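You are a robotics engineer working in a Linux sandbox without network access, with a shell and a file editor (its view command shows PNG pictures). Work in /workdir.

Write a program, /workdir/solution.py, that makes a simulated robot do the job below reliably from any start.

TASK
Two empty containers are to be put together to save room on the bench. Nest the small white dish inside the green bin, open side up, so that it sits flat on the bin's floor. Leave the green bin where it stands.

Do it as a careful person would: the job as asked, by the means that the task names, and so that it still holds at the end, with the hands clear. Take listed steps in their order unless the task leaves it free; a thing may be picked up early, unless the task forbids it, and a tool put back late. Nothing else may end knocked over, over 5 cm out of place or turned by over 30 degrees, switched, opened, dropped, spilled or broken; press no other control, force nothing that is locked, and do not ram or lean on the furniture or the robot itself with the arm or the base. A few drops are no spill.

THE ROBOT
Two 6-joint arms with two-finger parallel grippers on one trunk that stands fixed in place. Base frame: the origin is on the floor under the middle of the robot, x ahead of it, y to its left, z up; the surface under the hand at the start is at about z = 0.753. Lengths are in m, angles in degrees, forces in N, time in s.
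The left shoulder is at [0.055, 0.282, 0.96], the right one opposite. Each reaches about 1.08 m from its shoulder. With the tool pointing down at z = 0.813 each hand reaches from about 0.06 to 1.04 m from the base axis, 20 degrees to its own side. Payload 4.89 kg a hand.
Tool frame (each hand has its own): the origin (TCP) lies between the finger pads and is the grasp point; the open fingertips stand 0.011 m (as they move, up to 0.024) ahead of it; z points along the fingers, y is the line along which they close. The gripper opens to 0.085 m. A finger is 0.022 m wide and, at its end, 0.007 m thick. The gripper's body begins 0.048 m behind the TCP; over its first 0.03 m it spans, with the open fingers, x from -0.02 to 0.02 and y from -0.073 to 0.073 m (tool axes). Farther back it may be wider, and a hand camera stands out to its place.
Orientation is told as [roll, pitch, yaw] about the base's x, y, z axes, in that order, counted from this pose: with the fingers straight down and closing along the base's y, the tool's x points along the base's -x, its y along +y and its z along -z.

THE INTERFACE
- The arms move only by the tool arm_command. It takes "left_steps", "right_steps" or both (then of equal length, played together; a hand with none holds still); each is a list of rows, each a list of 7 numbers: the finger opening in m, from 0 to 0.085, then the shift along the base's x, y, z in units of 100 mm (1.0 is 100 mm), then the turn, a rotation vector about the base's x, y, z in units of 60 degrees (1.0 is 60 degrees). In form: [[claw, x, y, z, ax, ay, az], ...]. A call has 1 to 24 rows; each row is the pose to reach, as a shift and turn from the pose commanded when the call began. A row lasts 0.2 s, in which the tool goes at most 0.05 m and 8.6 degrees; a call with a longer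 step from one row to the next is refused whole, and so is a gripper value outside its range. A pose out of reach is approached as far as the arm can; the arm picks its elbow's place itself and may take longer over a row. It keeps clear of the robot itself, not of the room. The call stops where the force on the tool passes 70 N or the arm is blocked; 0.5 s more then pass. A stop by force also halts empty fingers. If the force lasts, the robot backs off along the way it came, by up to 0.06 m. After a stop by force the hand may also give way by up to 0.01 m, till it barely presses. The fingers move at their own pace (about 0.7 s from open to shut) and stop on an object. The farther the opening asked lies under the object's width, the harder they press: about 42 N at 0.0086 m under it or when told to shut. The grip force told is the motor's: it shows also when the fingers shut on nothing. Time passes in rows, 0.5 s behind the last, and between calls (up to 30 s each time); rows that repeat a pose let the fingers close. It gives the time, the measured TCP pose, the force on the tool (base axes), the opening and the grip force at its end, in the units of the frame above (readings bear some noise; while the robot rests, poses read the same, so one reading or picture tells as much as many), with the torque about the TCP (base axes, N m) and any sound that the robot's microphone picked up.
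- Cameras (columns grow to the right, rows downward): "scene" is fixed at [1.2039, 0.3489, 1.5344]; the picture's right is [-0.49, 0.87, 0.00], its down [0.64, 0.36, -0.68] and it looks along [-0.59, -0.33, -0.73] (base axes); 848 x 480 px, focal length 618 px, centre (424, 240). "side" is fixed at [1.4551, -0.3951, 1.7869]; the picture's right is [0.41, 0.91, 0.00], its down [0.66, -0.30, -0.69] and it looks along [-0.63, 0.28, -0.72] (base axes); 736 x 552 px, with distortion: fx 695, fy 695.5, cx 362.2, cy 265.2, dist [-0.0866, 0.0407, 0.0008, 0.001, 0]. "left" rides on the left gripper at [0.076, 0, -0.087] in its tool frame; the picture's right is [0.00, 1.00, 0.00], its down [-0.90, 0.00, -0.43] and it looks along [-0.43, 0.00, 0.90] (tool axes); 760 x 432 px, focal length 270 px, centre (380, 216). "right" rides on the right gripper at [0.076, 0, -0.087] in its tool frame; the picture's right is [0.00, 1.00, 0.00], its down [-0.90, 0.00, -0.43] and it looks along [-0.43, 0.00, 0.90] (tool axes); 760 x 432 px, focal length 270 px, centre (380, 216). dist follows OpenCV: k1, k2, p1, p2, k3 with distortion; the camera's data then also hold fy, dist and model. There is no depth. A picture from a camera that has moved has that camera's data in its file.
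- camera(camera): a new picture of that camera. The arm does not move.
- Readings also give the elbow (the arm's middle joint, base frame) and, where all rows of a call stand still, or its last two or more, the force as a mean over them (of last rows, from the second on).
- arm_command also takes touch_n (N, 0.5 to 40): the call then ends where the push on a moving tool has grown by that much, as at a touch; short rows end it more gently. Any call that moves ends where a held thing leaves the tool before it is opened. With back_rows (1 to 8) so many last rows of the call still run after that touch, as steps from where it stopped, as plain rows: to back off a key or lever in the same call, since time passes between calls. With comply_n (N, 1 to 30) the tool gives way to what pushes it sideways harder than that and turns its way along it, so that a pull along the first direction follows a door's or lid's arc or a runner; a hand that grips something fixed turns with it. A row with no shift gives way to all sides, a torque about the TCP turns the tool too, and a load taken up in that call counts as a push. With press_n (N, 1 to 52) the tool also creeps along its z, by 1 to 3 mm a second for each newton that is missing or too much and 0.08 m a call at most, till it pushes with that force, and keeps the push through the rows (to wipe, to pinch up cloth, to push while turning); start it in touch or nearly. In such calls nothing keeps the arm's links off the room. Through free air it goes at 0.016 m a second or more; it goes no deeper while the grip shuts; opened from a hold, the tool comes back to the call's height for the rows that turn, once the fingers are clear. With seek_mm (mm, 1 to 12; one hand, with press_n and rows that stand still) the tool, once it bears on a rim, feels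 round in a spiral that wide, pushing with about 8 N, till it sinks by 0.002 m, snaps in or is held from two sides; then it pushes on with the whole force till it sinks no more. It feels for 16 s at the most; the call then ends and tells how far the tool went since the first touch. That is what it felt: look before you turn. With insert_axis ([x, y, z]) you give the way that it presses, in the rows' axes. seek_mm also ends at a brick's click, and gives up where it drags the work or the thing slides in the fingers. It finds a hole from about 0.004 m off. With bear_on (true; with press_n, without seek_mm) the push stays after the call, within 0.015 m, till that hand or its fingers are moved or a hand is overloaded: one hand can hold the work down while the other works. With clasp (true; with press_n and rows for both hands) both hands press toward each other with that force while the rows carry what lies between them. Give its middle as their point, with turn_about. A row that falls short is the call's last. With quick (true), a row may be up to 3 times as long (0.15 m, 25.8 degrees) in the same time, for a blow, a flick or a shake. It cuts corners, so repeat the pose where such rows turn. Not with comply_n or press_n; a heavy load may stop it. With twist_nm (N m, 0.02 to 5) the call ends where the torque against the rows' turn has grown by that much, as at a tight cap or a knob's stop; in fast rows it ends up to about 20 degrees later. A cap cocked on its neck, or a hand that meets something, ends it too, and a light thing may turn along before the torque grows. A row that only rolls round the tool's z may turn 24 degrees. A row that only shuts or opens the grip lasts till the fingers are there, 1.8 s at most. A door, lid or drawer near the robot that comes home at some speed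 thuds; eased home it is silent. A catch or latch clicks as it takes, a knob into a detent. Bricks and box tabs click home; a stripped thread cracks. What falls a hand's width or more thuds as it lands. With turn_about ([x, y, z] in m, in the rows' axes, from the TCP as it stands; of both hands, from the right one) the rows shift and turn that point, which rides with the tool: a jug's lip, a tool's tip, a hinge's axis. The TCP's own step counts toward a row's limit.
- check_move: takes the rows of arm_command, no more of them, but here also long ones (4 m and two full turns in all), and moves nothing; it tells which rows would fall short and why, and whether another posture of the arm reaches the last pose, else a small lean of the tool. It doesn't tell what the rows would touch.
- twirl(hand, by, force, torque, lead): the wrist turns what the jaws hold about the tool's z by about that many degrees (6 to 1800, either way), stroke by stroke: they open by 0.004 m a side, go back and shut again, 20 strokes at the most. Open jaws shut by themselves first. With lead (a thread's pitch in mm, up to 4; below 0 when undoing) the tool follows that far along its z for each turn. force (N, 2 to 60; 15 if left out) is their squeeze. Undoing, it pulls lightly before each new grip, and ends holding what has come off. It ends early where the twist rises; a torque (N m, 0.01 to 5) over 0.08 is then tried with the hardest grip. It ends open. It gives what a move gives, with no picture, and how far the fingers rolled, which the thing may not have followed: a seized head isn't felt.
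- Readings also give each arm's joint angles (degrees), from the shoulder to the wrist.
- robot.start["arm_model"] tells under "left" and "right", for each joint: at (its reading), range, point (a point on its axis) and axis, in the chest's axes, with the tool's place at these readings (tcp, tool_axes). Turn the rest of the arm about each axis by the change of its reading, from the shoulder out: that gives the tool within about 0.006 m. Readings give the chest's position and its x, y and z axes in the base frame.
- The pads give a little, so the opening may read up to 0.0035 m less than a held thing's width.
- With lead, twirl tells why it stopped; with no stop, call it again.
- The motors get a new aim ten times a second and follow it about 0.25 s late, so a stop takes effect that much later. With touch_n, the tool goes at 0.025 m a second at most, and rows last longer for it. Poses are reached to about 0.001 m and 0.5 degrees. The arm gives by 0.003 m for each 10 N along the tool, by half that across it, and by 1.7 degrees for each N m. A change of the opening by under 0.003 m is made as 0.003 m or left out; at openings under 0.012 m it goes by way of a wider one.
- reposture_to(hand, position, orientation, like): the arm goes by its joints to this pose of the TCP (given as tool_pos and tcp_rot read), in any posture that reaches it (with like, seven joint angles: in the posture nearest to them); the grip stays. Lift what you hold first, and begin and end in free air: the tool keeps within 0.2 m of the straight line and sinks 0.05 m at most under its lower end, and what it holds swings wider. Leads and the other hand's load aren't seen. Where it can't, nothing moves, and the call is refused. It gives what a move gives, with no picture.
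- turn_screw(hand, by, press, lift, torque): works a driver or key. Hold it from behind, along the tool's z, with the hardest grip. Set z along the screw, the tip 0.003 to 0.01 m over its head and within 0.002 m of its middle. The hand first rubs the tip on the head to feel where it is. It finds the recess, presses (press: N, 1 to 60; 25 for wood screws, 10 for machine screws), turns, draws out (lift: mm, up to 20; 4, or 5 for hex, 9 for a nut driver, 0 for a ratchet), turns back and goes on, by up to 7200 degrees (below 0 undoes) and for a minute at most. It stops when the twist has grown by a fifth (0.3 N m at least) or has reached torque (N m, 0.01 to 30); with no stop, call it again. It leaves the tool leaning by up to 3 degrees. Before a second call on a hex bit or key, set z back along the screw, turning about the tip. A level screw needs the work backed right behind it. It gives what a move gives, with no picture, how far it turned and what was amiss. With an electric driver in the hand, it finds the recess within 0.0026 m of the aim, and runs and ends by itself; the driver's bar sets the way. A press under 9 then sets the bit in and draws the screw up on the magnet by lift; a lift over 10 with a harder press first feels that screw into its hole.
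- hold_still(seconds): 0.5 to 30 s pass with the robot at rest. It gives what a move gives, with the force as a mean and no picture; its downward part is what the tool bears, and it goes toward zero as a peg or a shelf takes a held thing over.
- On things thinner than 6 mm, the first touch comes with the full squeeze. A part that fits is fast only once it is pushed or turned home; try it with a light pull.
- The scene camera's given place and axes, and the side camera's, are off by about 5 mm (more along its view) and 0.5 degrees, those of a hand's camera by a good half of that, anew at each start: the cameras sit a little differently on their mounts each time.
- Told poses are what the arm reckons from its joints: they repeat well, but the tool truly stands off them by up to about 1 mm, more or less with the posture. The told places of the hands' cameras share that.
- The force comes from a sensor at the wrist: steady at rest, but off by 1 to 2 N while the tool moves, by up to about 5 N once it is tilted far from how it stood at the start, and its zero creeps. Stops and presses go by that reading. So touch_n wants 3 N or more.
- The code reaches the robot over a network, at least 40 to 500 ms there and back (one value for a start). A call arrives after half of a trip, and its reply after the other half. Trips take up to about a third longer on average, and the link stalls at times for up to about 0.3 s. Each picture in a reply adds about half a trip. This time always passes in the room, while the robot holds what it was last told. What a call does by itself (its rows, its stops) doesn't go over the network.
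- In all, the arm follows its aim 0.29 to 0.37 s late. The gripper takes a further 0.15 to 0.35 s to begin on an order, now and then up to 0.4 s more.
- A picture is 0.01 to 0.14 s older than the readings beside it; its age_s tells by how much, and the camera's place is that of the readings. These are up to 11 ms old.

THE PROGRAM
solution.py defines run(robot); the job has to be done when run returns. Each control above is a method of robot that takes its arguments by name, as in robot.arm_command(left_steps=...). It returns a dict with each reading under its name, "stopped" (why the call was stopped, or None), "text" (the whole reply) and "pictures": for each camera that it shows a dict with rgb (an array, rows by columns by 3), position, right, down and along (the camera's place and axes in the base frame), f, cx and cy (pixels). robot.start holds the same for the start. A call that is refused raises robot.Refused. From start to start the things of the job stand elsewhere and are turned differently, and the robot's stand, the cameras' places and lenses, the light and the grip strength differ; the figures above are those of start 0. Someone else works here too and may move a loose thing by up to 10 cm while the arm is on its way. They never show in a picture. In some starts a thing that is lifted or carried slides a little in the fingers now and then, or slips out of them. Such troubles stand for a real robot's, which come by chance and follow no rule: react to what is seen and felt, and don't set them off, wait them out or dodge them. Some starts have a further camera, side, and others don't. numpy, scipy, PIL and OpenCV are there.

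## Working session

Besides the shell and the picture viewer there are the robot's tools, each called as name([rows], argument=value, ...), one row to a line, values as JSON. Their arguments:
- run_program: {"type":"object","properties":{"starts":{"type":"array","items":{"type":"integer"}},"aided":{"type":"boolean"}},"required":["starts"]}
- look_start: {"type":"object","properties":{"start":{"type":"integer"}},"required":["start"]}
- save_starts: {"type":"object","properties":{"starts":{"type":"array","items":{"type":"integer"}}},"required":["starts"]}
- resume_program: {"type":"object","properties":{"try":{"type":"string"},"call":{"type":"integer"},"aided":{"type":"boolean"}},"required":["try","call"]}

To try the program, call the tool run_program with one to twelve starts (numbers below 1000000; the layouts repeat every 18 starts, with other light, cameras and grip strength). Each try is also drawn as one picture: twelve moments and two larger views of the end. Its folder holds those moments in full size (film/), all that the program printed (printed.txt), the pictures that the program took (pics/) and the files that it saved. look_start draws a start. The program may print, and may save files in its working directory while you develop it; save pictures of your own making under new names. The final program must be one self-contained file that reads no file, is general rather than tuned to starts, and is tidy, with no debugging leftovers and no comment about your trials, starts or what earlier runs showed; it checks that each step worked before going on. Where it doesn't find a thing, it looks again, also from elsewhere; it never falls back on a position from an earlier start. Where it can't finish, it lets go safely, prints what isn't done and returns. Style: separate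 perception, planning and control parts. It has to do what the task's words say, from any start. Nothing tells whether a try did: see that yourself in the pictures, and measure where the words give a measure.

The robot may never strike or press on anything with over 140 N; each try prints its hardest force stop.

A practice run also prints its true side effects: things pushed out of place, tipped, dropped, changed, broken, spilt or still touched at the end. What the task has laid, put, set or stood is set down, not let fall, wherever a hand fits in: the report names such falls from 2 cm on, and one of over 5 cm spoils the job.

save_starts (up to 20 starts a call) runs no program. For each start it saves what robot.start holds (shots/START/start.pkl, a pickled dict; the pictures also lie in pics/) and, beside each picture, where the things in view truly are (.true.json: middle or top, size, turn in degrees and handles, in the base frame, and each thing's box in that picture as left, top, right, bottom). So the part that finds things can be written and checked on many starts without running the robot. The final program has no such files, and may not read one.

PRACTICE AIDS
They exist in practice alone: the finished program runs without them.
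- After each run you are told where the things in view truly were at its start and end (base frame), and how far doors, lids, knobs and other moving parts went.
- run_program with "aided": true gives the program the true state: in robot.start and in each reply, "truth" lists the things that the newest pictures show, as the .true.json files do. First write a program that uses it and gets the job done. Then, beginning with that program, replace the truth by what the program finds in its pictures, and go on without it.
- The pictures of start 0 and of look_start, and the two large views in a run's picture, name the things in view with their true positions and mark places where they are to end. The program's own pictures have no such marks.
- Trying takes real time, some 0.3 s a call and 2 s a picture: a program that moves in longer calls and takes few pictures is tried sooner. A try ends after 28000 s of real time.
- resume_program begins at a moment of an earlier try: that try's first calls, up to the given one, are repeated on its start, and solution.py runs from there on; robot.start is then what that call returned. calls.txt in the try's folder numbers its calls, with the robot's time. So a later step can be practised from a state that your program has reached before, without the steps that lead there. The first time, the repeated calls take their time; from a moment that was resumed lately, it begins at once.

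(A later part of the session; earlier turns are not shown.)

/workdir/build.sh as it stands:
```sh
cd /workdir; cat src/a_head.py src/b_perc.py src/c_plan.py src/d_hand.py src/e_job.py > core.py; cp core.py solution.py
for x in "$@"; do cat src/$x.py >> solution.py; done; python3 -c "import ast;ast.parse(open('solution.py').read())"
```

```bash
cd /workdir && cat src/d_hand.py src/e_job.py
```

```text
# ------------------------------------------------------------------------------- control

ROWS_PER_CALL = 20
CARRY_STEP = 0.02


class Hand:
    """Moves one arm along tool poses and keeps its latest readings."""

    def __init__(self, robot, side):
        self.robot, self.side = robot, side
        self.model = ArmModel(robot.start, side)
        self.reading = robot.start
        self.home = self.aim = self.pose
        self.opening = OPEN
        self.camera_shift = np.zeros(3)
        self.calibrated = False

    @property
    def pose(self):
        rotation = Rotation.from_euler("xyz", self.reading[f"{self.side}_tcp_rot"], degrees=True)
        return make_pose(self.reading[f"{self.side}_tool_pos"], rotation.as_matrix() @ TOOL_DOWN)

    def _play(self, poses, **options):
        """One call, one row a pose. Tells whether it ran to its end and got there."""
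        rows = [[self.opening, *(pose[:3, 3] - self.aim[:3, 3]) / 0.1,
                 *Rotation.from_matrix(pose[:3, :3] @ self.aim[:3, :3].T).as_rotvec(degrees=True) / 60]
                for pose in poses]
        try:
            self.reading = self.robot.arm_command(**{f"{self.side}_steps": np.array(rows).tolist()}, **options)
        except self.robot.Refused:
            return False
        miss = np.linalg.norm(self.pose[:3, 3] - poses[-1][:3, 3])
        arrived = not self.reading["stopped"] and miss < 0.005 and angle_between(self.pose, poses[-1]) < 0.05
        self.aim = poses[-1] if arrived and "press_n" not in options else self.pose
        return arrived

    def follow(self, path, step=0.04, **options):
        """Go through the poses, starting and ending gently, in rows no longer than the step."""
        path = [self.aim, *path]
        places = np.array([pose[:3, 3] for pose in path])
        lengths = [max(np.linalg.norm(b[:3, 3] - a[:3, 3]) / step, angle_between(a, b) / np.radians(7.5), 1e-6)
                   for a, b in zip(path, path[1:])]
        marks = np.concatenate([[0], np.cumsum(lengths)])
        count = int(np.ceil(marks[-1])) + 2
        pace = np.minimum(np.minimum(np.arange(1, count + 1), np.arange(count, 0, -1)), 2.5)
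        times = np.minimum(np.cumsum(pace) / pace.sum() * marks[-1], marks[-1])
        rotations = Slerp(marks, Rotation.from_matrix([pose[:3, :3] for pose in path]))(times).as_matrix()
        poses = [make_pose([np.interp(t, marks, axis) for axis in places.T], rotation)
                 for t, rotation in zip(times, rotations)]
        return all(self._play(poses[i:i + ROWS_PER_CALL], **options) for i in range(0, count, ROWS_PER_CALL))

    def go(self, pose, **options):
        return self.follow(free_path(self.model, self.aim, pose), **options)

    def feel_towards(self, pose, step=0.004):
        """A slow straight move that ends at the first touch. Tells whether it got there untouched."""
        return self.follow([pose], step=step, touch_n=4.0)

    def draw(self, shift):
        """Move level while pressing lightly down."""
        steps = int(np.linalg.norm(shift) / 0.005) + 1
        self._play([shifted(self.aim, shift * t) for t in np.linspace(0, 1, steps + 1)], press_n=5.0, insert_axis=[0, 0, -1])

    def rise_to(self, z, step=0.02):
        return self.aim[2, 3] >= z or self.follow([shifted(self.aim, UP * (z - self.aim[2, 3]))], step=step)

    def set_fingers(self, opening):
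        self.opening = opening
        self._play([self.aim] * 5)

    def holds(self, width):
        return self.opening == SHUT and width / 2 < self.reading[f"{self.side}_finger_gap"] < width + 0.004

    def back_off(self, shift):
        """Withdraw along the shift till the fingers are over the bins."""
        rise = CARRY_Z + 0.01 - lowest(self.aim, hand_points(self.opening))
        if rise > 0:
            self.follow([shifted(self.aim, shift * rise / shift[2])], step=0.015)

    def let_go(self, opening):
        self.set_fingers(opening)
        self.back_off(UP)

    def park(self):
        self.back_off(UP)
        self.go(self.home)

    def look(self):
        picture = self.robot.camera(camera=self.side)["pictures"][self.side]
        gap = min(max(self.reading[f"{self.side}_finger_gap"], SHUT), OPEN)
        view = View(picture, [transform(self.pose, part.reshape(-1, 3)) for part in finger_parts(gap)])
        view.position += self.pose[:3, :3] @ self.camera_shift
        return view

    def look_from(self, pose):
        self.opening = OPEN if self.aim[2, 3] > LOOK_Z - 0.05 else self.opening
        self.go(pose)
        return self.look()

    def calibrate(self, views, tools, area):
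        """Measure how the camera sits on its mount and correct the views by that."""
        shift = camera_shift(views, tools, area)
        if shift is not None:
            self.camera_shift, self.calibrated = shift, True
            for view, tool in zip(views, tools):
                view.position += tool[:3, :3] @ shift

MAX_ROUNDS = 24
LOOK_YAWS = np.radians([-65, 0, 65])
WHOLE_BENCH = (np.array([0.72, 0.0]), 0.45)
SWEEP = [(0.82, 0.0), (0.80, -0.2), (0.80, 0.2), (0.60, -0.1), (0.60, 0.15)]


class Job:
    """Look, plan, move the dish and look again, till it lies nested."""

    def __init__(self, robot):
        self.robot = robot
        self.hands = {side: Hand(robot, side) for side in ("right", "left")}
        self.hand = self.hands["right"]
        self.scene = Scene()
        self.switch_cost = 0.0
        self.regrips = 0

    def run(self):
        """Gives None when the job is done, else what is amiss."""
        self.glance(self.robot.start["pictures"])
        if self.scene.dish is not None and self.scene.bin is not None:
            self.plan()
        trouble, misses = None, 0
        for _ in range(MAX_ROUNDS):
            trouble = self.survey(misses)
            if trouble:
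                misses += 1
                if misses > len(SWEEP):
                    break
                continue
            misses = 0
            if self.scene.nested():
                return None
            looked_with = self.hand
            plan = self.plan()
            trouble = "the dish does not lie flat in the bin"
            if plan is None:
                return trouble + ", and there is no safe way to take it there"
            if self.hand is not looked_with:
                continue
            if isinstance(plan, Stroke):
                self.stroke(plan)
            elif self.pick(plan):
                self.place(plan)
        return trouble

    def plan(self):
        """Plan the next move and change hands if the other one does it better."""
        costs = [(hand.model, 0 if hand is self.hand else self.switch_cost) for hand in self.hands.values()]
        plan = make_plan(costs, self.scene)
        if plan is not None and plan.arm.side != self.hand.side:
            self.hand.park()
            self.hand = self.hands[plan.arm.side]
        self.switch_cost += 0.3
        return plan

    def glance(self, pictures=None):
        """Rough places of the things, from the fixed cameras."""
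        names = [name for name in ("scene", "side") if name in self.robot.start["pictures"]]
        pictures = pictures or {name: self.robot.camera(camera=name)["pictures"][name] for name in names}
        views = [View(pictures[name]) for name in names]
        for name, tub, colour, least in (("bin", BIN, "green", 0.6), ("red_bin", BIN, "red", 0.45), ("dish", DISH, "white", 0.7)):
            fit = max((find_level(view, tub, colour, BENCH_Z, WHOLE_BENCH) for view in views), key=lambda fit: fit.quality)
            if fit.quality > least:
                setattr(self.scene, name, flat_pose(fit.pose[0, 3], fit.pose[1, 3], yaw_of(fit.pose)))

    def survey(self, misses):
        """Find the bins and the dish with the hand camera. Gives what was not found, if anything."""
        hand, scene = self.hand, self.scene
        if misses == 1:
            hand.park()
            self.glance()
        known = [pose[:2, 3] for pose in (scene.bin, scene.dish) if pose is not None]
        target = np.mean(known, axis=0) if known and misses < 2 else np.array(SWEEP[max(misses - 1, 0)])
        area = (target, 0.36)
        yaws = LOOK_YAWS if hand.model.spin(hand.aim) < 0 else LOOK_YAWS[::-1]
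        views, tools = zip(*[(hand.look_from(look_pose(hand.model, target, yaw)), hand.pose) for yaw in yaws])
        views = list(views)
        if not hand.calibrated:
            hand.calibrate(views, tools, area)
        bin_pose = find_level_tub(views, BIN, "green", BENCH_Z, area, least=0.55)
        if bin_pose is None:
            return "the green bin was not found"
        scene.bin = bin_pose
        red_bin = find_level_tub(views, BIN, "red", BENCH_Z, area, least=0.45)
        scene.red_bin = scene.red_bin if red_bin is None else red_bin
        dish = find_lying_dish(views, scene, area)
        if dish is None:
            views += [hand.look_from(look_pose(hand.model, target + [0, side * 0.13], 0)) for side in (-1, 1)]
            dish = find_fallen_dish(views, scene, area)
        if dish is None:
            return "the white dish was not found"
        scene.dish = dish
        scene.clutter = Clutter(views, scene, area)
        return None

    def dish_still_there(self, tolerance):
        """Look at the dish from close by. Takes up a small change of its place; False after a large one."""
        scene, view = self.scene, self.hand.look()
        if tilt_of(scene.dish) > LEVEL_TILT:
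            return shows_dish(view, scene.dish, scene.bins)
        fit = fit_rim([view], DISH, "white", scene.dish, bins=scene.bins)
        shift = (fit.pose[:3, 3] - scene.dish[:3, 3]) * [1, 1, 0]
        yaw = yaw_of(np.linalg.inv(scene.dish) @ fit.pose)
        if not fit.good or np.linalg.norm(shift) + 0.03 * abs(yaw) > tolerance:
            return False
        scene.dish = shifted(scene.dish, shift) @ flat_pose(0, 0, yaw, 0)
        return True

    def pick(self, plan):
        """Take hold of the dish, looking at each stage since it may be moved meanwhile."""
        hand, scene, grasp = self.hand, self.scene, plan.grasp
        away = standoff(scene.dish, scene.dish @ grasp.tool, grasp.opening)
        hand.opening = grasp.opening
        there = hand.go(shifted(scene.dish @ grasp.tool, away))
        for share, tolerance in ((0.4, 0.009), (0.0, 0.006)):
            there = (there and self.dish_still_there(tolerance)
                     and hand.feel_towards(shifted(scene.dish @ grasp.tool, share * away)))
        if there and self.dish_still_there(0.005):
            hand.set_fingers(SHUT)
            if hand.holds(grasp.width):
                return True
            hand.set_fingers(grasp.opening)
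        hand.back_off(away)
        return False

    def stroke(self, plan):
        """Tip or push the dish with the shut fingers; the next look tells what came of it."""
        hand = self.hand
        hand.opening = SHUT
        clear_z = max(CARRY_Z, transform(self.scene.dish, DISH_SHELL)[:, 2].max() + 0.015)
        above = shifted(plan.tool, UP * (clear_z - lowest(plan.tool, hand_points(SHUT))))
        if hand.go(above) and self.dish_still_there(0.009):
            if not plan.pressing:
                if hand.feel_towards(plan.tool):
                    hand.feel_towards(shifted(plan.tool, plan.shift))
            elif not hand.feel_towards(shifted(plan.tool, -UP * 0.008)):
                hand.draw(plan.shift)
        hand.back_off(UP)

    def hold_now(self, view, grasp):
        """The hold on the dish as the picture shows it: it can slide and turn between the pads."""
        if grasp.lean > np.radians(45):
            return grasp
        closing = np.abs(grasp.tool[:3, 1])
        play = np.concatenate([0.01 - 0.009 * closing, 0.01 + 0.2 * closing])
        guess = self.hand.pose @ np.linalg.inv(grasp.tool)
        fit = fit_rim([view], DISH, "white", guess, play, (0.010, 0.005, 0.003, 0.002), self.scene.bins)
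        if fit.found < 0.65 or fit.seen < 0.3:
            return grasp
        return replace(grasp, tool=np.linalg.inv(fit.pose) @ self.hand.pose)

    def bin_now(self, view):
        """The green bin's pose as the picture shows it, or None."""
        fit = fit_rim([view], BIN, "green", self.scene.bin)
        if fit.found > 0.6 and fit.seen > 0.35:
            return flat_pose(fit.pose[0, 3], fit.pose[1, 3], yaw_of(fit.pose))
        return find_level_tub([view], BIN, "green", BENCH_Z, (self.scene.bin[:2, 3], 0.25), least=0.6)

    def place(self, plan):
        """Carry the held dish to where the plan says and set it down; else put it back. Ends with an empty hand."""
        hand, scene, grasp = self.hand, self.scene, plan.grasp
        origin = hand.aim
        hand.rise_to(raised_to_carry(origin, grasp)[2, 3])
        if hand.holds(grasp.width):
            grasp = self.hold_now(hand.look(), grasp)
            if grasp.depth < 0.008 and tilt_of(scene.dish) < LEVEL_TILT and self.regrips < 2:
                self.regrips += 1
            elif self.deliver(plan, grasp):
                return
        if hand.holds(grasp.width):
            hand.rise_to(raised_to_carry(hand.aim, grasp)[2, 3])
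            hand.follow(carry_path(hand.model, grasp, hand.aim, origin)[0] or [raised_to_carry(origin, grasp)], CARRY_STEP)
        if hand.holds(grasp.width):
            self.lower(grasp)
        hand.let_go(grasp.release)

    def lower(self, grasp):
        """Go straight down till the held dish touches. Tells whether that was on the ground."""
        hand = self.hand
        ground = self.scene.ground(middle_of(hand.aim @ np.linalg.inv(grasp.tool)))
        hand.feel_towards(shifted(hand.aim, UP * (ground - 0.004 - lowest(hand.aim, grasp.load()))))
        return lowest(hand.pose, grasp.load()) < ground + 0.012

    def deliver(self, plan, grasp):
        """Tells whether the dish was set down where it should go."""
        hand, scene = self.hand, self.scene
        for _ in range(6):
            goal = plan.destination(grasp, scene, hand.aim)[0]
            path = None if goal is None else carry_path(hand.model, grasp, hand.aim, goal)[0]
            if path is None:
                return False
            arrived = hand.follow(path, CARRY_STEP)
            if not hand.holds(grasp.width):
                return False
            view = hand.look()
            held = self.hold_now(view, grasp)
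            bin_pose = self.bin_now(view) if plan.spots is None else scene.bin
            if bin_pose is None:
                self.glance()
            else:
                steady = distance_between(bin_pose, scene.bin, BIN) < 0.004 and same_hold(held, grasp, goal)
                scene.bin, grasp = bin_pose, held
                if arrived and steady:
                    landed = self.lower(grasp)
                    if not hand.holds(grasp.width):
                        return False
                    if landed:
                        hand.let_go(grasp.release)
                        return True
                    hand.rise_to(raised_to_carry(hand.aim, grasp)[2, 3])
        return False


def run(robot):
    trouble = Job(robot).run()
    print(f"Not done: {trouble}." if trouble else "Done: the white dish lies flat in the green bin, open side up.")
```

```bash
cd /workdir && cat src/z_debug.py src/x_drop.py t10.py data.py show.sh t5.py t6.py tplan2.py; sed -n 180,197p src/b_perc.py | head -0; sed -n '/^def edge_marks/,/^def rim_marks/p' src/b_perc.py src/a_head.py; ls runs
```

```text
# ---- development only
import pickle,time as _t,traceback
_f=open('dbg.txt','w');LOG=[];KNOWN={}
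def dbg(*a): print(*a,file=_f,flush=True)
def fmt(x):
    if isinstance(x,np.ndarray) and x.shape==(4,4): return f'[{x[0,3]:.4f} {x[1,3]:.4f} {x[2,3]:.4f} yaw {np.degrees(yaw_of(x)):.0f} tilt {np.degrees(tilt_of(x)):.0f}]'
    if isinstance(x,Carry): return f"Carry({x.arm.side} {'end' if abs(x.grasp.tool[0,1])>.5 else 'side'} w {x.grasp.width} lean {np.degrees(x.grasp.lean):.0f} cost {x.cost:.2f} {'to bin' if x.spots is None else 'to SPOT' if len(x.spots.tilts)>1 else 'to SPOT over'})"
    if isinstance(x,Stroke): return f"Stroke({x.arm.side} {'press' if x.pressing else 'push'} shift {fmt(x.shift)} pitch {180-np.degrees(tilt_of(x.tool)):.0f} cost {x.cost:.2f})" 
    if isinstance(x,Grasp): return f'Grasp(lean {np.degrees(x.lean):.1f} depth {x.depth*1000:.1f} at {np.round(x.tool[:3,3]*1000,1)})'
    if isinstance(x,np.ndarray): return str(np.round(x,4))
    return str(x)
def tstr():
    d=KNOWN.get('screw dish');return f"TRUE {d['centre']} yaw {d['yaw']} tilt {d['tilt']}" if d else ''
def trace(owner,name,extra=None):
    fn=getattr(owner,name) if owner else globals()[name]
    def w(*a,**k):
        t=_t.process_time();r=fn(*a,**k);dbg(name,'->',fmt(r),extra(*a) if extra else '',f'({_t.process_time()-t:.1f}s)');return r
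    setattr(owner,name,w) if owner else globals().__setitem__(name,w)
for n in('camera_shift','find_fallen_dish','make_plan'): trace(None,n)
def _sc(j,*a):
    LOG.append(dict(kind='scene',scene=(j.scene.dish,j.scene.bin,j.scene.red_bin),truth={k:dict(v) for k,v in KNOWN.items()}))
    return f"dish mid {fmt(middle_of(j.scene.dish)) if j.scene.dish is not None else None} {fmt(j.scene.dish)} bin {fmt(j.scene.bin)} red {fmt(j.scene.red_bin)} {tstr()}"
for n in('survey','glance'): trace(Job,n,_sc)
for n in('pick','deliver','lower','hold_now','bin_now'): trace(Job,n)
trace(Job,'dish_still_there',lambda j,*a:fmt(j.scene.dish))
_play=Hand._play
def _p(s,poses,**o):
    r=_play(s,poses,**o)
    if not r: dbg('   stop',s.side,s.reading['t'],fmt(s.pose[:3,3]),'aim',fmt(poses[-1][:3,3]),'gap',s.reading[s.side+'_finger_gap'],s.reading[s.side+'_force'],(s.reading['stopped'] or 'SHORT '+s.reading['text'][-200:])[:110])
    return r
Hand._play=_p
_look=Hand.look
def _l(s):
    cam=s.robot.camera;got={}
    class R:
        Refused=s.robot.Refused
        def camera(_,**k): got['r']=cam(**k);return got['r']
    rb,s.robot=s.robot,R()
    try: v=_look(s)
    finally: s.robot=rb
    for t in got['r'].get('truth',[]):
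        if 'bin' in t['name'] or 'dish' in t['name']: KNOWN.setdefault(t['name'],{}).update(t)
    p=dict(got['r']['pictures'][s.side])
    LOG.append(dict(kind='view',cam=s.side,pic=p,tool=s.pose,opening=s.reading[s.side+'_finger_gap'],shift=s.camera_shift,tag=traceback.extract_stack()[-2].name,truth={k:dict(v) for k,v in KNOWN.items()}))
    return v
Hand.look=_l
_run=run
def run(robot):
    try: _run(robot)
    finally: pickle.dump(LOG,open('log.pkl','wb'))

# ---- test fixture: lets the dish go on the way, to practise the recovery
DROPS=[7];_rng=np.random.default_rng()
_follow=Hand.follow
def _fo(s,path,step=0.04,**o):
    if step==CARRY_STEP and len(path)>5 and s.opening==SHUT and DROPS[0]>0 and np.linalg.norm(path[-1][:3,3]-path[0][:3,3])>0.05 and JOB[0].level_pick:
        DROPS[0]-=1;rb=s.robot;u=_rng.uniform(0.1,0.62)
        class R:
            Refused=rb.Refused
            def arm_command(_,**k):
                rows=k[s.side+'_steps'];n=int(u*len(rows));dbg('FIXTURE DROP at',n,'of',len(rows))
                for r in rows[n:]: r[0]=0.012
                s.opening=0.012;s.robot=rb
                return rb.arm_command(**k)
        s.robot=R()
        _follow(s,path,step);return False
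    return _follow(s,path,step,**o)
Hand.follow=_fo
JOB=[None];_jr=Job.run;_pk=Job.pick
def _pick(j,p):
    j.level_pick=tilt_of(j.scene.dish)<LEVEL_TILT and j.scene.dish[2,3]<BENCH_Z+.01
    return _pk(j,p)
Job.pick=_pick
MAX_ROUNDS=30
def _jrun(j):
    JOB[0]=j;r=_jr(j)
    while r is None and DROPS[0]>0:
        dbg('FIXTURE takes it out again')
        sc=j.scene;arms=[(j.hand.model,0)];picks=possible_picks(arms,wall_pinches(),sc)
        sp=free_spots([j.hand.model],sc,400);sp.costs=sp.costs*0+_rng.uniform(0,3,len(sp.costs))+5*(sp.rests[:,1,3]<sc.bin[1,3]+.1)
        p=best_carry(picks,sc,sp)
        if not p: dbg('FIXTURE no way out');break
        d,DROPS[0]=DROPS[0],0
        if j.pick(p): j.place(p)
        DROPS[0]=d;g=j.glance;j.glance=lambda *a:None;r=_jr(j);j.glance=g
    return r
Job.run=_jrun
from data import *
import sys,os
def desc(p,S):
    if p is None: return 'NONE'
    if isinstance(p,Stroke): return f"Stroke({p.arm.side} {'press' if p.pressing else 'push'} {np.round(p.shift,3)} pitch {180-np.degrees(tilt_of(p.tool)):.0f} cost {p.cost:.2f})"
    T=S.dish@p.grasp.tool;g=p.destination(p.grasp,S,T)[0];d=g@np.linalg.inv(p.grasp.tool)
    return f"Carry({p.arm.side} {'end' if abs(p.grasp.tool[0,1])>.5 else 'side'} w{p.grasp.width} lean {np.degrees(p.grasp.lean):.0f} pitch {180-np.degrees(tilt_of(T)):.0f}->{180-np.degrees(tilt_of(g)):.0f} tilt {np.degrees(tilt_of(d)):.0f} {'bin' if p.spots is None else np.round(middle_of(d)[:2],2)} cost {p.cost:.2f})"
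def arms_of(run):
    s=pickle.load(open(f"shots/{int(run.split('start')[1])%18}/start.pkl",'rb'));return [(ArmModel(s,k),0) for k in ('right','left')]
if __name__=='__main__':
  for run in [os.path.basename(d) for d in sorted(sum([glob.glob(f'runs/{p}_*') for p in sys.argv[1:]],[]))]:
    for k,(es,sc) in enumerate(surveys(run)):
        t=sc['truth']['screw dish']
        if len(es)<5 or sc['scene'][1] is None: continue
        S=Scene(*sc['scene']);vs=[mkview(e) for e in es];area=((S.bin[:2,3]+t['centre'][:2])/2,.36)
        S.dish=find_fallen_dish(vs,S,area);S.clutter=Clutter(vs,S,area);t0=time.process_time()
        print(run,k,'t',t['tilt'],round(np.degrees(tilt_of(S.dish))),np.round(S.dish[:2,2],1),np.round((middle_of(S.dish)-t['centre'])*1000),desc(make_plan(arms_of(run),S),S),f'{time.process_time()-t0:.1f}s')
import pickle,glob,json,time
from core import *
from reach import truth
from logm import montage
def mkview(e,shift=True):
    parts=[transform(e['tool'],p.reshape(-1,3)) for p in finger_parts(min(max(e['opening'],0),.085))] if e['cam'] in('left','right') else ()
    v=View(e['pic'],parts)
    if shift and 'shift' in e: v.position+=e['tool'][:3,:3]@e['shift']
    return v
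def load(run): return pickle.load(open(f'runs/{run}/log.pkl','rb'))
def surveys(run):
    "list of (view entries, scene entry, shift)"
    L=load(run);out=[];cur=[]
    for i,e in enumerate(L):
        if e['kind']=='view' and e['tag'] in('look_from',): cur.append(e)
        elif e['kind']=='scene' and cur:
            later=[x for x in L[i:] if x['kind']=='view' and x['cam']==cur[0]['cam']]
            sh=later[0]['shift'] if later else cur[-1]['shift']
            for c in cur: c['shift']=sh
            out.append((cur,e));cur=[]
    return out
def tdish(t):
    d=t['screw dish'];return flat_pose(*d['centre'][:2],np.radians(d['yaw']),d['centre'][2]-.009)
def tbin(t):
    b=t['green tested bin'];return flat_pose(*b['top'][:2],np.radians(b['yaw']+90))
def tred(t):
    b=t.get('red reject bin');return b and flat_pose(*b['centre'][:2],np.radians(b['yaw']+90))
def draw(im,v,tub,pose,col,full=False):
    for pts in ([tub.rim()[0]]+([tub.outline(0)[0]] if full else [])):
        cv2.polylines(im,[(v.pixels(transform(pose,pts))*16).round().astype(np.int32)],True,col,1,cv2.LINE_AA,4)
for r in "$@"; do echo == $r; grep -vE "^(glance|camera_shift|dish_still_there -> True|bin_now|pick -> True|find_fallen_dish -> \[)" $r/dbg.txt | sed -E 's/ bin \[.*TRUE/ TRUE/; s/survey -> None dish mid/survey/; s/stopped in row [0-9]+ \((left|right) hand\)://; s/; the commanded.*//; s/the force on the tool changed by as much as was asked/TOUCH/; s/\[0\.[0-9]+ -?0\.[0-9]+ 0\.[0-9]+ yaw/[yaw/' | cut -c1-200; done
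from data import *
import sys,os
for d in sorted(sum([glob.glob(f'runs/{p}_*') for p in sys.argv[1:]],[])):
    run=os.path.basename(d);out=[]
    for k,(es,sc) in enumerate(surveys(run)):
        D,B,_=sc['scene'];t=sc['truth']['screw dish']
        if D is None or B is None: out.append('?');continue
        L=np.linalg.inv(B)@D;m=middle_of(L);err=np.linalg.norm(middle_of(D)-t['centre'])*1000;te=np.degrees(tilt_of(D))-t['tilt']
        bad=f' ERR({err:.0f}mm,{te:.0f}deg)' if err>4 or abs(te)>5 else ''
        if t['tilt']<3: out.append(('N' if inside(B,middle_of(D)) and m[2]<.02 else 'f' if m[2]<.02 else 'rim')+bad)
        else: out.append(f"[{k}: t{t['tilt']} at {m[0]*1000:.0f},{m[1]*1000:.0f},{m[2]*1000:.0f} n {L[0,2]:.1f},{L[1,2]:.1f} {'end' if abs(L[2,0])>abs(L[2,1]) else 'side'}{bad}]")
    print(run,open(d+'/dbg.txt').read().count('DROP'),open(d+'/dbg.txt').read().count('left the tool'),' '.join(out))
from data import *
import sys
ims=[]
for a in sys.argv[1:]:
    run,k=a.split(':');es,sc=surveys(run)[int(k)];D=sc['scene'][0];c=np.array(sc['truth']['screw dish']['centre']);row=[]
    for e in es[:5]:
        v=mkview(e);im=e['pic']['rgb'].copy();p=v.pixels(c).astype(int);im=cv2.copyMakeBorder(im,200,200,200,200,0);x,y=np.clip(p+200,70,[1090,760])
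        cr=cv2.resize(im[y-64:y+64,x-64:x+64],(256,256),interpolation=cv2.INTER_CUBIC)
        pts=((v.pixels(transform(D,DISH.rim(.008)[0]))+200-[x-64,y-64]+.5)*2-.5).round().astype(int)
        for q in pts: cv2.circle(cr,tuple(int(z) for z in q),1,(255,0,255),-1)
        row.append(cr[:,:,::-1].copy())
    while len(row)<5: row.append(row[0]*0)
    cv2.putText(row[0],f"{a} t{sc['truth']['screw dish']['tilt']}",(3,15),0,.5,(0,255,255),1);ims+=row
montage(ims,'pics/a.png',5,(256,256))
from tplan import *
for i in range(18):
    s=pickle.load(open(f'shots/{i}/start.pkl','rb'));arms=[(ArmModel(s,k),0) for k in ('right','left')]
    sc=scene_of(i);t=time.time();p=make_plan(arms,sc);print(i,p and (p.arm.side,round(np.degrees(p.grasp.lean)),round(float(p.cost),2),round(p.grasp.depth,4)),f'{time.time()-t:.1f}s',end=' | ')
def edge_marks(view, pose, points, tangents, search, bins, response, least):
    """Search across an edge for the nearest place where the response is strong."""
    placed = transform(pose, points)
    pixels = view.pixels(placed)
    along = view.pixels(transform(pose, points + 0.001 * tangents)) - pixels
    across = along[:, ::-1] * [1, -1] / np.maximum(np.linalg.norm(along, axis=1, keepdims=True), 1e-9)
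    scale = view.focal[0] / ((placed - view.position) @ view.axes[2]).clip(0.02)
    shares = np.linspace(-1, 1, 41)
    spots = pixels[:, None] + (shares * np.maximum(search * scale, 2.0)[:, None])[..., None] * across[:, None]
    flank = (np.maximum(0.0028 * scale, 2.0)[:, None] * across)[:, None]
    strength = response(lambda image, side=0: sum(view.read(image, spots + side * flank + k * along[:, None]) for k in (-1, 0, 1)) / 3)
    strength *= np.minimum(view.read(view.free, spots - flank), view.read(view.free, spots + flank)) > 0.5
    peak = np.arange(len(points)), np.argmax(strength * (1 - 0.4 * shares ** 2), axis=1)
    seen = visible(view, placed, bins)
    return Marks(view, points, spots[peak], across, scale, seen, strength[peak], seen & (strength[peak] > least))


def rim_marks(view, tub, colour, pose, search, bins):
002_start12
003_start12
004_start0
004_start13
004_start15
004_start8
005_start1
005_start14
005_start16
005_start3
005_start4
005_start5
005_start7
005_start9
006_start0
006_start10
006_start13
007_start0
008_start1
008_start11
008_start2
008_start5
008_start6
008_start7
009_start0
009_start11
009_start14
009_start17
009_start2
009_start3
009_start4
009_start5
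009_start6
009_start7
009_start8
009_start9
010_start7
011_start3
```

```bash
cd /workdir && sh build.sh z_debug && python3 tplan2.py
```

```text
0 ('left', 6, 0.16, np.float64(0.0135)) 0.8s | 1 ('right', 12, 0.3, np.float64(0.0135)) 0.8s | 2 ('right', 6, 0.23, np.float64(0.0135)) 0.8s | 3 ('right', 12, 0.48, np.float64(0.0135)) 0.9s | 4 ('left', 20, 0.81, np.float64(0.0135)) 1.0s | 5 ('left', 6, 0.21, np.float64(0.0135)) 1.1s | 6 ('right', 6, 0.32, np.float64(0.0135)) 0.9s | 7 ('left', 6, 0.13, np.float64(0.0135)) 0.9s | 8 ('right', 17, 0.59, np.float64(0.0135)) 1.1s | 9 ('right', 17, 0.51, np.float64(0.0135)) 1.2s | 10 ('left', 36, 2.6, np.float64(0.0135)) 1.3s | 11 ('left', 6, 0.24, np.float64(0.0135)) 0.9s | 12 ('right', 12, 0.26, np.float64(0.0135)) 1.1s | 13 ('right', 0, 0.01, np.float64(0.0135)) 0.9s | 14 ('right', 0, 0.12, np.float64(0.0135)) 1.0s | 15 ('right', 20, 1.78, np.float64(0.0135)) 1.4s | 16 ('right', 12, 1.82, np.float64(0.0135)) 1.3s | 17 ('right', 6, 0.09, np.float64(0.0135)) 0.9s | 
```

run_program(starts=[18,21,22,23,25,27,28,30], aided=true)

```text
start 18: the program ran to its end; ended at 63 s after 27 calls; force stops 0; side effects: none; picture: runs/012_start18/film.png
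truly, at the start (base frame, m): screw dish middle [0.918, 0.07, 0.762], turned -141.0 degrees; green tested bin top [0.828, -0.106, 0.755], turned -81.0 degrees; tester mains plug middle [0.655, -0.288, 0.819], turned 180.0 degrees; supply mains plug middle [0.555, -0.288, 0.819], turned 180.0 degrees; tester lid middle [0.589, 0.238, 0.834], turned to -0.0 degrees (shut 0.0, open 100.0); test button middle [0.598, 0.355, 0.807], slid to -0.0 (shut 0.0, open 0.004); circuit board tester middle [0.588, 0.28, 0.796], turned 90.0 degrees; ink pad middle [0.815, -0.242, 0.761], turned 90.0 degrees; tester power switch middle [0.599, 0.393, 0.808], turned to -12.0 degrees (shut -12.0, open 12.0); supply mains cord middle [0.512, 0.241, 0.761]; green tested bin middle [0.828, -0.106, 0.783], turned -81.0 degrees; tester mains cord middle [0.575, -0.077, 0.766]; red reject bin middle [0.65, 0.055, 0.783], turned 91.0 degrees; inspection stamp middle [0.95, -0.235, 0.792], turned -180.0 degrees; circuit board middle [0.651, 0.055, 0.762], turned -177.0 degrees; circuit board middle [0.801, 0.346, 0.771], turned 96.0 degrees
truly, at the end (base frame, m): screw dish middle [0.847, -0.102, 0.766], turned -171.0 degrees; green tested bin top [0.828, -0.106, 0.755], turned -81.0 degrees; green tested bin middle [0.828, -0.106, 0.783], turned -81.0 degrees; tester mains plug middle [0.655, -0.288, 0.819], turned 180.0 degrees; silicone key strip middle [0.857, 0.167, 0.768], turned 177.0 degrees; supply mains plug middle [0.555, -0.288, 0.819], turned 180.0 degrees; red reject bin middle [0.65, 0.055, 0.783], turned 91.0 degrees; silicone key strip middle [0.861, 0.189, 0.768], turned 177.0 degrees; circuit board middle [0.651, 0.055, 0.762], turned -177.0 degrees; key strip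 tray middle [0.86, 0.2, 0.771], turned 88.0 degrees; silicone key strip middle [0.857, 0.211, 0.768], turned 179.0 degrees; silicone key strip middle [0.863, 0.233, 0.768], turned 178.0 degrees; lot card middle [0.984, 0.2, 0.761], turned 90.0 degrees; ink pad middle [0.815, -0.242, 0.761], turned 90.0 degrees; inspection stamp middle [0.95, -0.235, 0.792], turned -180.0 degrees; tester mains cord middle [0.575, -0.077, 0.766]
truly, parts that move: tester lid turns from 0 (shut) to 100 (open) degrees: -0 at the start, -0 to -0 on the way, -0 at the end; test button slides from 0 (shut) to 4 (open) mm: -0 at the start, -0 to -0 on the way, -0 at the end; tester power switch turns from -12 (shut) to 12 (open) degrees: -12 at the start, -12 to -12 on the way, -12 at the end
Done: the white dish lies flat in the green bin, open side up.

start 21: the program ran to its end; ended at 64 s after 26 calls; force stops 0; side effects: none; picture: runs/012_start21/film.png
truly, at the start (base frame, m): screw dish middle [0.898, 0.023, 0.762], turned 112.0 degrees; green tested bin top [0.9, -0.1, 0.755], turned 90.0 degrees; tester lid middle [0.639, 0.238, 0.834], turned to -0.0 degrees (shut 0.0, open 100.0); supply mains plug middle [0.605, -0.288, 0.819], turned 180.0 degrees; supply mains cord middle [0.562, 0.241, 0.761]; circuit board tester middle [0.638, 0.28, 0.796], turned 90.0 degrees; tester mains plug middle [0.705, -0.288, 0.819], turned 180.0 degrees; test button middle [0.648, 0.355, 0.807], slid to -0.0 (shut 0.0, open 0.004); red reject bin middle [0.7, 0.055, 0.783], turned 91.0 degrees; circuit board middle [0.701, 0.055, 0.762], turned -177.0 degrees; tester power switch middle [0.649, 0.393, 0.808], turned to -12.0 degrees (shut -12.0, open 12.0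); tester mains cord middle [0.625, -0.077, 0.766]
truly, at the end (base frame, m): screw dish middle [0.924, -0.099, 0.766], turned 180.0 degrees; green tested bin top [0.9, -0.1, 0.755], turned 90.0 degrees; green tested bin middle [0.9, -0.1, 0.783], turned 90.0 degrees; red reject bin middle [0.7, 0.055, 0.783], turned 91.0 degrees; ink pad middle [0.865, -0.242, 0.761], turned 90.0 degrees; circuit board middle [0.701, 0.055, 0.762], turned -177.0 degrees; tester lid middle [0.639, 0.238, 0.834], turned to -0.0 degrees (shut 0.0, open 100.0); inspection stamp middle [1.0, -0.235, 0.792], turned -180.0 degrees; silicone key strip middle [0.907, 0.167, 0.768], turned 177.0 degrees; tester mains cord middle [0.625, -0.077, 0.766]; tester mains plug middle [0.705, -0.288, 0.819], turned 180.0 degrees; silicone key strip middle [0.911, 0.189, 0.768], turned 177.0 degrees; key strip tray middle [0.91, 0.2, 0.771], turned 88.0 degrees; silicone key strip middle [0.907, 0.211, 0.768], turned 179.0 degrees; supply mains cord middle [0.562, 0.241, 0.761]; circuit board tester middle [0.638, 0.28, 0.796], turned 90.0 degrees
truly, parts that move: tester lid turns from 0 (shut) to 100 (open) degrees: -0 at the start, -0 to -0 on the way, -0 at the end; test button slides from 0 (shut) to 4 (open) mm: -0 at the start, -0 to -0 on the way, -0 at the end; tester power switch turns from -12 (shut) to 12 (open) degrees: -12 at the start, -12 to -12 on the way, -12 at the end
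Done: the white dish lies flat in the green bin, open side up.

start 22: the program ran to its end; ended at 67 s after 27 calls; force stops 0; side effects: none; picture: runs/012_start22/film.png
truly, at the start (base frame, m): screw dish middle [0.914, -0.03, 0.762], turned 44.0 degrees; green tested bin top [0.749, -0.092, 0.755], turned 76.0 degrees; tester mains plug middle [0.605, -0.288, 0.819], turned -180.0 degrees; supply mains plug middle [0.505, -0.288, 0.819], turned -180.0 degrees; tester lid middle [0.539, 0.238, 0.834], turned to -0.0 degrees (shut 0.0, open 100.0); circuit board tester middle [0.538, 0.28, 0.796], turned 90.0 degrees; test button middle [0.548, 0.355, 0.807], slid to -0.0 (shut 0.0, open 0.004); red reject bin middle [0.6, 0.055, 0.783], turned 91.0 degrees; circuit board middle [0.601, 0.056, 0.762], turned -177.0 degrees; silicone key strip middle [0.807, 0.167, 0.768], turned 177.0 degrees; silicone key strip middle [0.807, 0.211, 0.768], turned 179.0 degrees; silicone key strip middle [0.811, 0.189, 0.768], turned 177.0 degrees; tester power switch middle [0.548, 0.393, 0.808], turned to -12.0 degrees (shut -12.0, open 12.0); key strip tray middle [0.81, 0.2, 0.771], turned 88.0 degrees; silicone key strip middle [0.813, 0.233, 0.768], turned 178.0 degrees; circuit board middle [0.751, 0.346, 0.771], turned 96.0 degrees
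truly, at the end (base frame, m): screw dish middle [0.724, -0.091, 0.766], turned -14.0 degrees; green tested bin top [0.749, -0.092, 0.755], turned 76.0 degrees; green tested bin middle [0.749, -0.092, 0.783], turned 76.0 degrees; tester mains plug middle [0.605, -0.288, 0.819], turned -180.0 degrees; supply mains plug middle [0.505, -0.288, 0.819], turned -180.0 degrees; silicone key strip middle [0.807, 0.167, 0.768], turned 177.0 degrees; inspection stamp middle [0.9, -0.235, 0.792], turned -180.0 degrees; ink pad middle [0.765, -0.242, 0.761], turned 90.0 degrees; red reject bin middle [0.6, 0.055, 0.783], turned 91.0 degrees; silicone key strip middle [0.811, 0.189, 0.768], turned 177.0 degrees; circuit board middle [0.601, 0.056, 0.762], turned -177.0 degrees; key strip tray middle [0.81, 0.2, 0.771], turned 88.0 degrees; silicone key strip middle [0.807, 0.211, 0.768], turned 179.0 degrees; silicone key strip middle [0.813, 0.233, 0.768], turned 178.0 degrees; tester mains cord middle [0.525, -0.077, 0.766]; lot card middle [0.934, 0.2, 0.761], turned 90.0 degrees
truly, parts that move: tester lid turns from 0 (shut) to 100 (open) degrees: -0 at the start, -0 to -0 on the way, -0 at the end; test button slides from 0 (shut) to 4 (open) mm: -0 at the start, -0 to -0 on the way, -0 at the end; tester power switch turns from -12 (shut) to 12 (open) degrees: -12 at the start, -12 to -12 on the way, -12 at the end
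Done: the white dish lies flat in the green bin, open side up.

start 23: the program ran to its end; ended at 75 s after 27 calls; force stops 0; side effects: none; picture: runs/012_start23/film.png
truly, at the start (base frame, m): screw dish middle [0.757, 0.086, 0.762], turned -64.0 degrees; green tested bin top [0.8, -0.05, 0.755], turned 90.0 degrees; tester mains plug middle [0.605, -0.238, 0.819], turned 180.0 degrees; tester lid middle [0.539, 0.288, 0.834], turned to -0.0 degrees (shut 0.0, open 100.0); supply mains plug middle [0.505, -0.238, 0.819], turned 180.0 degrees; circuit board tester middle [0.538, 0.33, 0.796], turned 90.0 degrees; red reject bin middle [0.6, 0.105, 0.783], turned 91.0 degrees; test button middle [0.548, 0.405, 0.807], slid to -0.0 (shut 0.0, open 0.004); circuit board middle [0.601, 0.105, 0.762], turned -177.0 degrees; supply mains cord middle [0.462, 0.291, 0.761]; tester power switch middle [0.549, 0.443, 0.808], turned to -12.0 degrees (shut -12.0, open 12.0); tester mains cord middle [0.525, -0.027, 0.766]; silicone key strip middle [0.807, 0.217, 0.768], turned 177.0 degrees; ink pad middle [0.765, -0.192, 0.761], turned 90.0 degrees; silicone key strip middle [0.811, 0.239, 0.768], turned 177.0 degrees; silicone key strip middle [0.807, 0.261, 0.768], turned 179.0 degrees
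truly, at the end (base frame, m): screw dish middle [0.826, -0.05, 0.766], turned 0.0 degrees; green tested bin top [0.8, -0.05, 0.755], turned 90.0 degrees; green tested bin middle [0.8, -0.05, 0.783], turned 90.0 degrees; red reject bin middle [0.6, 0.105, 0.783], turned 91.0 degrees; silicone key strip middle [0.807, 0.217, 0.768], turned 177.0 degrees; tester mains plug middle [0.605, -0.238, 0.819], turned 180.0 degrees; circuit board middle [0.601, 0.105, 0.762], turned -177.0 degrees; ink pad middle [0.765, -0.192, 0.761], turned 90.0 degrees; silicone key strip middle [0.811, 0.239, 0.768], turned 177.0 degrees; supply mains plug middle [0.505, -0.238, 0.819], turned 180.0 degrees; inspection stamp middle [0.9, -0.185, 0.792], turned -180.0 degrees; key strip tray middle [0.81, 0.25, 0.771], turned 88.0 degrees; silicone key strip middle [0.807, 0.261, 0.768], turned 179.0 degrees; tester mains cord middle [0.525, -0.027, 0.766]; silicone key strip middle [0.813, 0.283, 0.768], turned 178.0 degrees; lot card middle [0.934, 0.25, 0.761], turned 90.0 degrees
truly, parts that move: tester lid turns from 0 (shut) to 100 (open) degrees: -0 at the start, -0 to -0 on the way, -0 at the end; test button slides from 0 (shut) to 4 (open) mm: -0 at the start, -0 to -0 on the way, -0 at the end; tester power switch turns from -12 (shut) to 12 (open) degrees: -12 at the start, -12 to -12 on the way, -12 at the end
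Done: the white dish lies flat in the green bin, open side up.

start 25: the program ran to its end; ended at 84 s after 38 calls; force stops 0; side effects: none; picture: runs/012_start25/film.png
truly, at the start (base frame, m): screw dish middle [0.87, 0.072, 0.762], turned 49.0 degrees; green tested bin top [0.8, -0.05, 0.755], turned 90.0 degrees; tester lid middle [0.539, 0.288, 0.834], turned to -0.0 degrees (shut 0.0, open 100.0); red reject bin middle [0.6, 0.105, 0.783], turned 91.0 degrees; circuit board tester middle [0.538, 0.33, 0.796], turned 90.0 degrees; circuit board middle [0.601, 0.105, 0.762], turned -177.0 degrees; supply mains cord middle [0.462, 0.291, 0.761]; supply mains plug middle [0.505, -0.238, 0.819], turned 180.0 degrees; test button middle [0.548, 0.405, 0.807], slid to -0.0 (shut 0.0, open 0.004); tester mains plug middle [0.605, -0.238, 0.819], turned 180.0 degrees; tester power switch middle [0.549, 0.443, 0.808], turned to -12.0 degrees (shut -12.0, open 12.0); tester mains cord middle [0.525, -0.027, 0.766]; silicone key strip middle [0.807, 0.217, 0.768], turned 177.0 degrees; silicone key strip middle [0.811, 0.239, 0.768], turned 177.0 degrees; silicone key strip middle [0.807, 0.261, 0.768], turned 179.0 degrees; key strip tray middle [0.81, 0.25, 0.771], turned 88.0 degrees
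truly, at the end (base frame, m): screw dish middle [0.821, -0.05, 0.766], turned 0.0 degrees; green tested bin top [0.8, -0.05, 0.755], turned 90.0 degrees; green tested bin middle [0.8, -0.05, 0.783], turned 90.0 degrees; silicone key strip middle [0.807, 0.217, 0.768], turned 177.0 degrees; red reject bin middle [0.6, 0.105, 0.783], turned 91.0 degrees; silicone key strip middle [0.811, 0.239, 0.768], turned 177.0 degrees; circuit board middle [0.601, 0.105, 0.762], turned -177.0 degrees; key strip tray middle [0.81, 0.25, 0.771], turned 88.0 degrees; silicone key strip middle [0.807, 0.261, 0.768], turned 179.0 degrees; supply mains plug middle [0.505, -0.238, 0.819], turned 180.0 degrees; inspection stamp middle [0.9, -0.185, 0.792], turned -180.0 degrees; ink pad middle [0.765, -0.192, 0.761], turned 90.0 degrees; silicone key strip middle [0.813, 0.283, 0.768], turned 178.0 degrees; tester mains plug middle [0.605, -0.238, 0.819], turned 180.0 degrees; lot card middle [0.934, 0.25, 0.761], turned 90.0 degrees; tester mains cord middle [0.525, -0.027, 0.766]
truly, parts that move: tester lid turns from 0 (shut) to 100 (open) degrees: -0 at the start, -0 to -0 on the way, -0 at the end; test button slides from 0 (shut) to 4 (open) mm: -0 at the start, -0 to -0 on the way, -0 at the end; tester power switch turns from -12 (shut) to 12 (open) degrees: -12 at the start, -12 to -12 on the way, -12 at the end
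Done: the white dish lies flat in the green bin, open side up.

start 27: the program ran to its end; ended at 69 s after 27 calls; force stops 0; side effects: none; picture: runs/012_start27/film.png
truly, at the start (base frame, m): screw dish middle [0.899, 0.073, 0.762], turned -2.0 degrees; green tested bin top [0.929, -0.093, 0.755], turned 77.0 degrees; supply mains plug middle [0.555, -0.288, 0.819], turned 180.0 degrees; tester mains plug middle [0.655, -0.288, 0.819], turned 180.0 degrees; tester lid middle [0.589, 0.238, 0.834], turned to -0.0 degrees (shut 0.0, open 100.0); circuit board tester middle [0.588, 0.28, 0.796], turned 90.0 degrees; test button middle [0.598, 0.355, 0.807], slid to -0.0 (shut 0.0, open 0.004); supply mains cord middle [0.512, 0.241, 0.761]; tester power switch middle [0.599, 0.393, 0.808], turned to -12.0 degrees (shut -12.0, open 12.0); tester mains cord middle [0.575, -0.077, 0.766]; red reject bin middle [0.65, 0.055, 0.783], turned 91.0 degrees; circuit board middle [0.651, 0.055, 0.762], turned -177.0 degrees; ink pad middle [0.815, -0.242, 0.761], turned 90.0 degrees; circuit board middle [0.801, 0.346, 0.771], turned 96.0 degrees
truly, at the end (base frame, m): screw dish middle [0.953, -0.099, 0.766], turned -13.0 degrees; green tested bin top [0.929, -0.093, 0.755], turned 77.0 degrees; green tested bin middle [0.929, -0.093, 0.783], turned 77.0 degrees; tester lid middle [0.589, 0.238, 0.834], turned to -0.0 degrees (shut 0.0, open 100.0); silicone key strip middle [0.857, 0.167, 0.768], turned 177.0 degrees; inspection stamp middle [0.95, -0.235, 0.792], turned -180.0 degrees; ink pad middle [0.815, -0.242, 0.761], turned 90.0 degrees; red reject bin middle [0.65, 0.055, 0.783], turned 91.0 degrees; circuit board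 middle [0.651, 0.055, 0.762], turned -177.0 degrees; silicone key strip middle [0.861, 0.189, 0.768], turned 177.0 degrees; key strip tray middle [0.86, 0.2, 0.771], turned 88.0 degrees; silicone key strip middle [0.857, 0.211, 0.768], turned 179.0 degrees; tester mains cord middle [0.575, -0.077, 0.766]; silicone key strip middle [0.863, 0.233, 0.768], turned 178.0 degrees; tester mains plug middle [0.655, -0.288, 0.819], turned 180.0 degrees; circuit board tester middle [0.588, 0.28, 0.796], turned 90.0 degrees
truly, parts that move: tester lid turns from 0 (shut) to 100 (open) degrees: -0 at the start, -0 to -0 on the way, -0 at the end; test button slides from 0 (shut) to 4 (open) mm: -0 at the start, -0 to -0 on the way, -0 at the end; tester power switch turns from -12 (shut) to 12 (open) degrees: -12 at the start, -12 to -12 on the way, -12 at the end
Done: the white dish lies flat in the green bin, open side up.

start 28: the program ran to its end; ended at 694 s after 312 calls; force stops 0; side effects: none; picture: runs/012_start28/film.png
truly, at the start (base frame, m): screw dish middle [0.971, 0.078, 0.762], turned -90.0 degrees; green tested bin top [0.9, -0.05, 0.755], turned 90.0 degrees; supply mains plug middle [0.605, -0.238, 0.819], turned 180.0 degrees; tester lid middle [0.639, 0.288, 0.834], turned to -0.0 degrees (shut 0.0, open 100.0); tester mains plug middle [0.705, -0.238, 0.819], turned 180.0 degrees; circuit board tester middle [0.638, 0.33, 0.796], turned 90.0 degrees; supply mains cord middle [0.562, 0.291, 0.761]; test button middle [0.648, 0.405, 0.807], slid to -0.0 (shut 0.0, open 0.004); tester power switch middle [0.649, 0.443, 0.808], turned to -12.0 degrees (shut -12.0, open 12.0); red reject bin middle [0.7, 0.105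, 0.783], turned 91.0 degrees; tester mains cord middle [0.625, -0.027, 0.766]; circuit board middle [0.701, 0.105, 0.762], turned -177.0 degrees; circuit board middle [0.851, 0.396, 0.771], turned 96.0 degrees; ink pad middle [0.865, -0.192, 0.761], turned 90.0 degrees; silicone key strip middle [0.907, 0.261, 0.768], turned 179.0 degrees; silicone key strip middle [0.907, 0.217, 0.768], turned 177.0 degrees
truly, at the end (base frame, m): screw dish middle [0.885, 0.115, 0.762], turned -91.0 degrees; green tested bin top [0.9, -0.05, 0.755], turned 90.0 degrees; green tested bin middle [0.9, -0.05, 0.783], turned 90.0 degrees; silicone key strip middle [0.907, 0.217, 0.768], turned 177.0 degrees; silicone key strip middle [0.911, 0.239, 0.768], turned 177.0 degrees; red reject bin middle [0.7, 0.105, 0.783], turned 91.0 degrees; key strip tray middle [0.91, 0.25, 0.771], turned 88.0 degrees; silicone key strip middle [0.907, 0.261, 0.768], turned 179.0 degrees; circuit board middle [0.701, 0.105, 0.762], turned -177.0 degrees; supply mains plug middle [0.605, -0.238, 0.819], turned 180.0 degrees; silicone key strip middle [0.913, 0.283, 0.768], turned 178.0 degrees; lot card middle [1.034, 0.25, 0.761], turned 90.0 degrees; tester mains plug middle [0.705, -0.238, 0.819], turned 180.0 degrees; ink pad middle [0.865, -0.192, 0.761], turned 90.0 degrees; tester mains cord middle [0.625, -0.027, 0.766]; inspection stamp middle [1.0, -0.185, 0.792], turned -180.0 degrees
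truly, parts that move: tester lid turns from 0 (shut) to 100 (open) degrees: -0 at the start, -0 to -0 on the way, -0 at the end; test button slides from 0 (shut) to 4 (open) mm: -0 at the start, -0 to -0 on the way, -0 at the end; tester power switch turns from -12 (shut) to 12 (open) degrees: -12 at the start, -12 to -12 on the way, -12 at the end
Not done: the dish does not lie flat in the bin.

start 30: the program ran to its end; ended at 94 s after 38 calls; force stops 0; side effects: none; picture: runs/012_start30/film.png
truly, at the start (base frame, m): screw dish middle [0.822, 0.07, 0.762], turned -23.0 degrees; green tested bin top [0.87, -0.089, 0.755], turned 78.0 degrees; tester mains plug middle [0.655, -0.288, 0.819], turned -180.0 degrees; supply mains plug middle [0.555, -0.288, 0.819], turned -180.0 degrees; tester lid middle [0.589, 0.238, 0.834], turned to -0.0 degrees (shut 0.0, open 100.0); test button middle [0.598, 0.355, 0.807], slid to -0.0 (shut 0.0, open 0.004); tester power switch middle [0.598, 0.393, 0.808], turned to -12.0 degrees (shut -12.0, open 12.0); circuit board tester middle [0.588, 0.28, 0.796], turned 90.0 degrees; ink pad middle [0.815, -0.242, 0.761], turned 90.0 degrees; circuit board middle [0.801, 0.346, 0.771], turned 96.0 degrees; circuit board middle [0.854, 0.352, 0.772], turned -86.0 degrees; circuit board middle [0.821, 0.426, 0.777], turned 38.0 degrees; circuit board middle [0.877, 0.354, 0.784], turned 65.0 degrees; silicone key strip middle [0.863, 0.233, 0.768], turned 178.0 degrees; silicone key strip middle [0.857, 0.211, 0.768], turned 179.0 degrees; supply mains cord middle [0.512, 0.241, 0.761]
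truly, at the end (base frame, m): screw dish middle [0.896, -0.095, 0.766], turned -11.0 degrees; green tested bin top [0.87, -0.089, 0.755], turned 78.0 degrees; green tested bin middle [0.87, -0.089, 0.783], turned 78.0 degrees; tester lid middle [0.589, 0.238, 0.834], turned to -0.0 degrees (shut 0.0, open 100.0); test button middle [0.598, 0.355, 0.807], slid to -0.0 (shut 0.0, open 0.004); silicone key strip middle [0.857, 0.167, 0.768], turned 177.0 degrees; tester power switch middle [0.598, 0.393, 0.808], turned to -12.0 degrees (shut -12.0, open 12.0); red reject bin middle [0.65, 0.055, 0.783], turned 91.0 degrees; silicone key strip middle [0.861, 0.189, 0.768], turned 177.0 degrees; circuit board middle [0.651, 0.056, 0.762], turned -177.0 degrees; circuit board tester middle [0.588, 0.28, 0.796], turned 90.0 degrees; ink pad middle [0.815, -0.242, 0.761], turned 90.0 degrees; inspection stamp middle [0.95, -0.235, 0.792], turned -180.0 degrees; key strip tray middle [0.86, 0.2, 0.771], turned 88.0 degrees; silicone key strip middle [0.857, 0.211, 0.768], turned 179.0 degrees; circuit board middle [0.801, 0.346, 0.771], turned 96.0 degrees
truly, parts that move: tester lid turns from 0 (shut) to 100 (open) degrees: -0 at the start, -0 to -0 on the way, -0 at the end; test button slides from 0 (shut) to 4 (open) mm: -0 at the start, -0 to -0 on the way, -0 at the end; tester power switch turns from -12 (shut) to 12 (open) degrees: -12 at the start, -12 to -12 on the way, -12 at the end
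Done: the white dish lies flat in the green bin, open side up.
```

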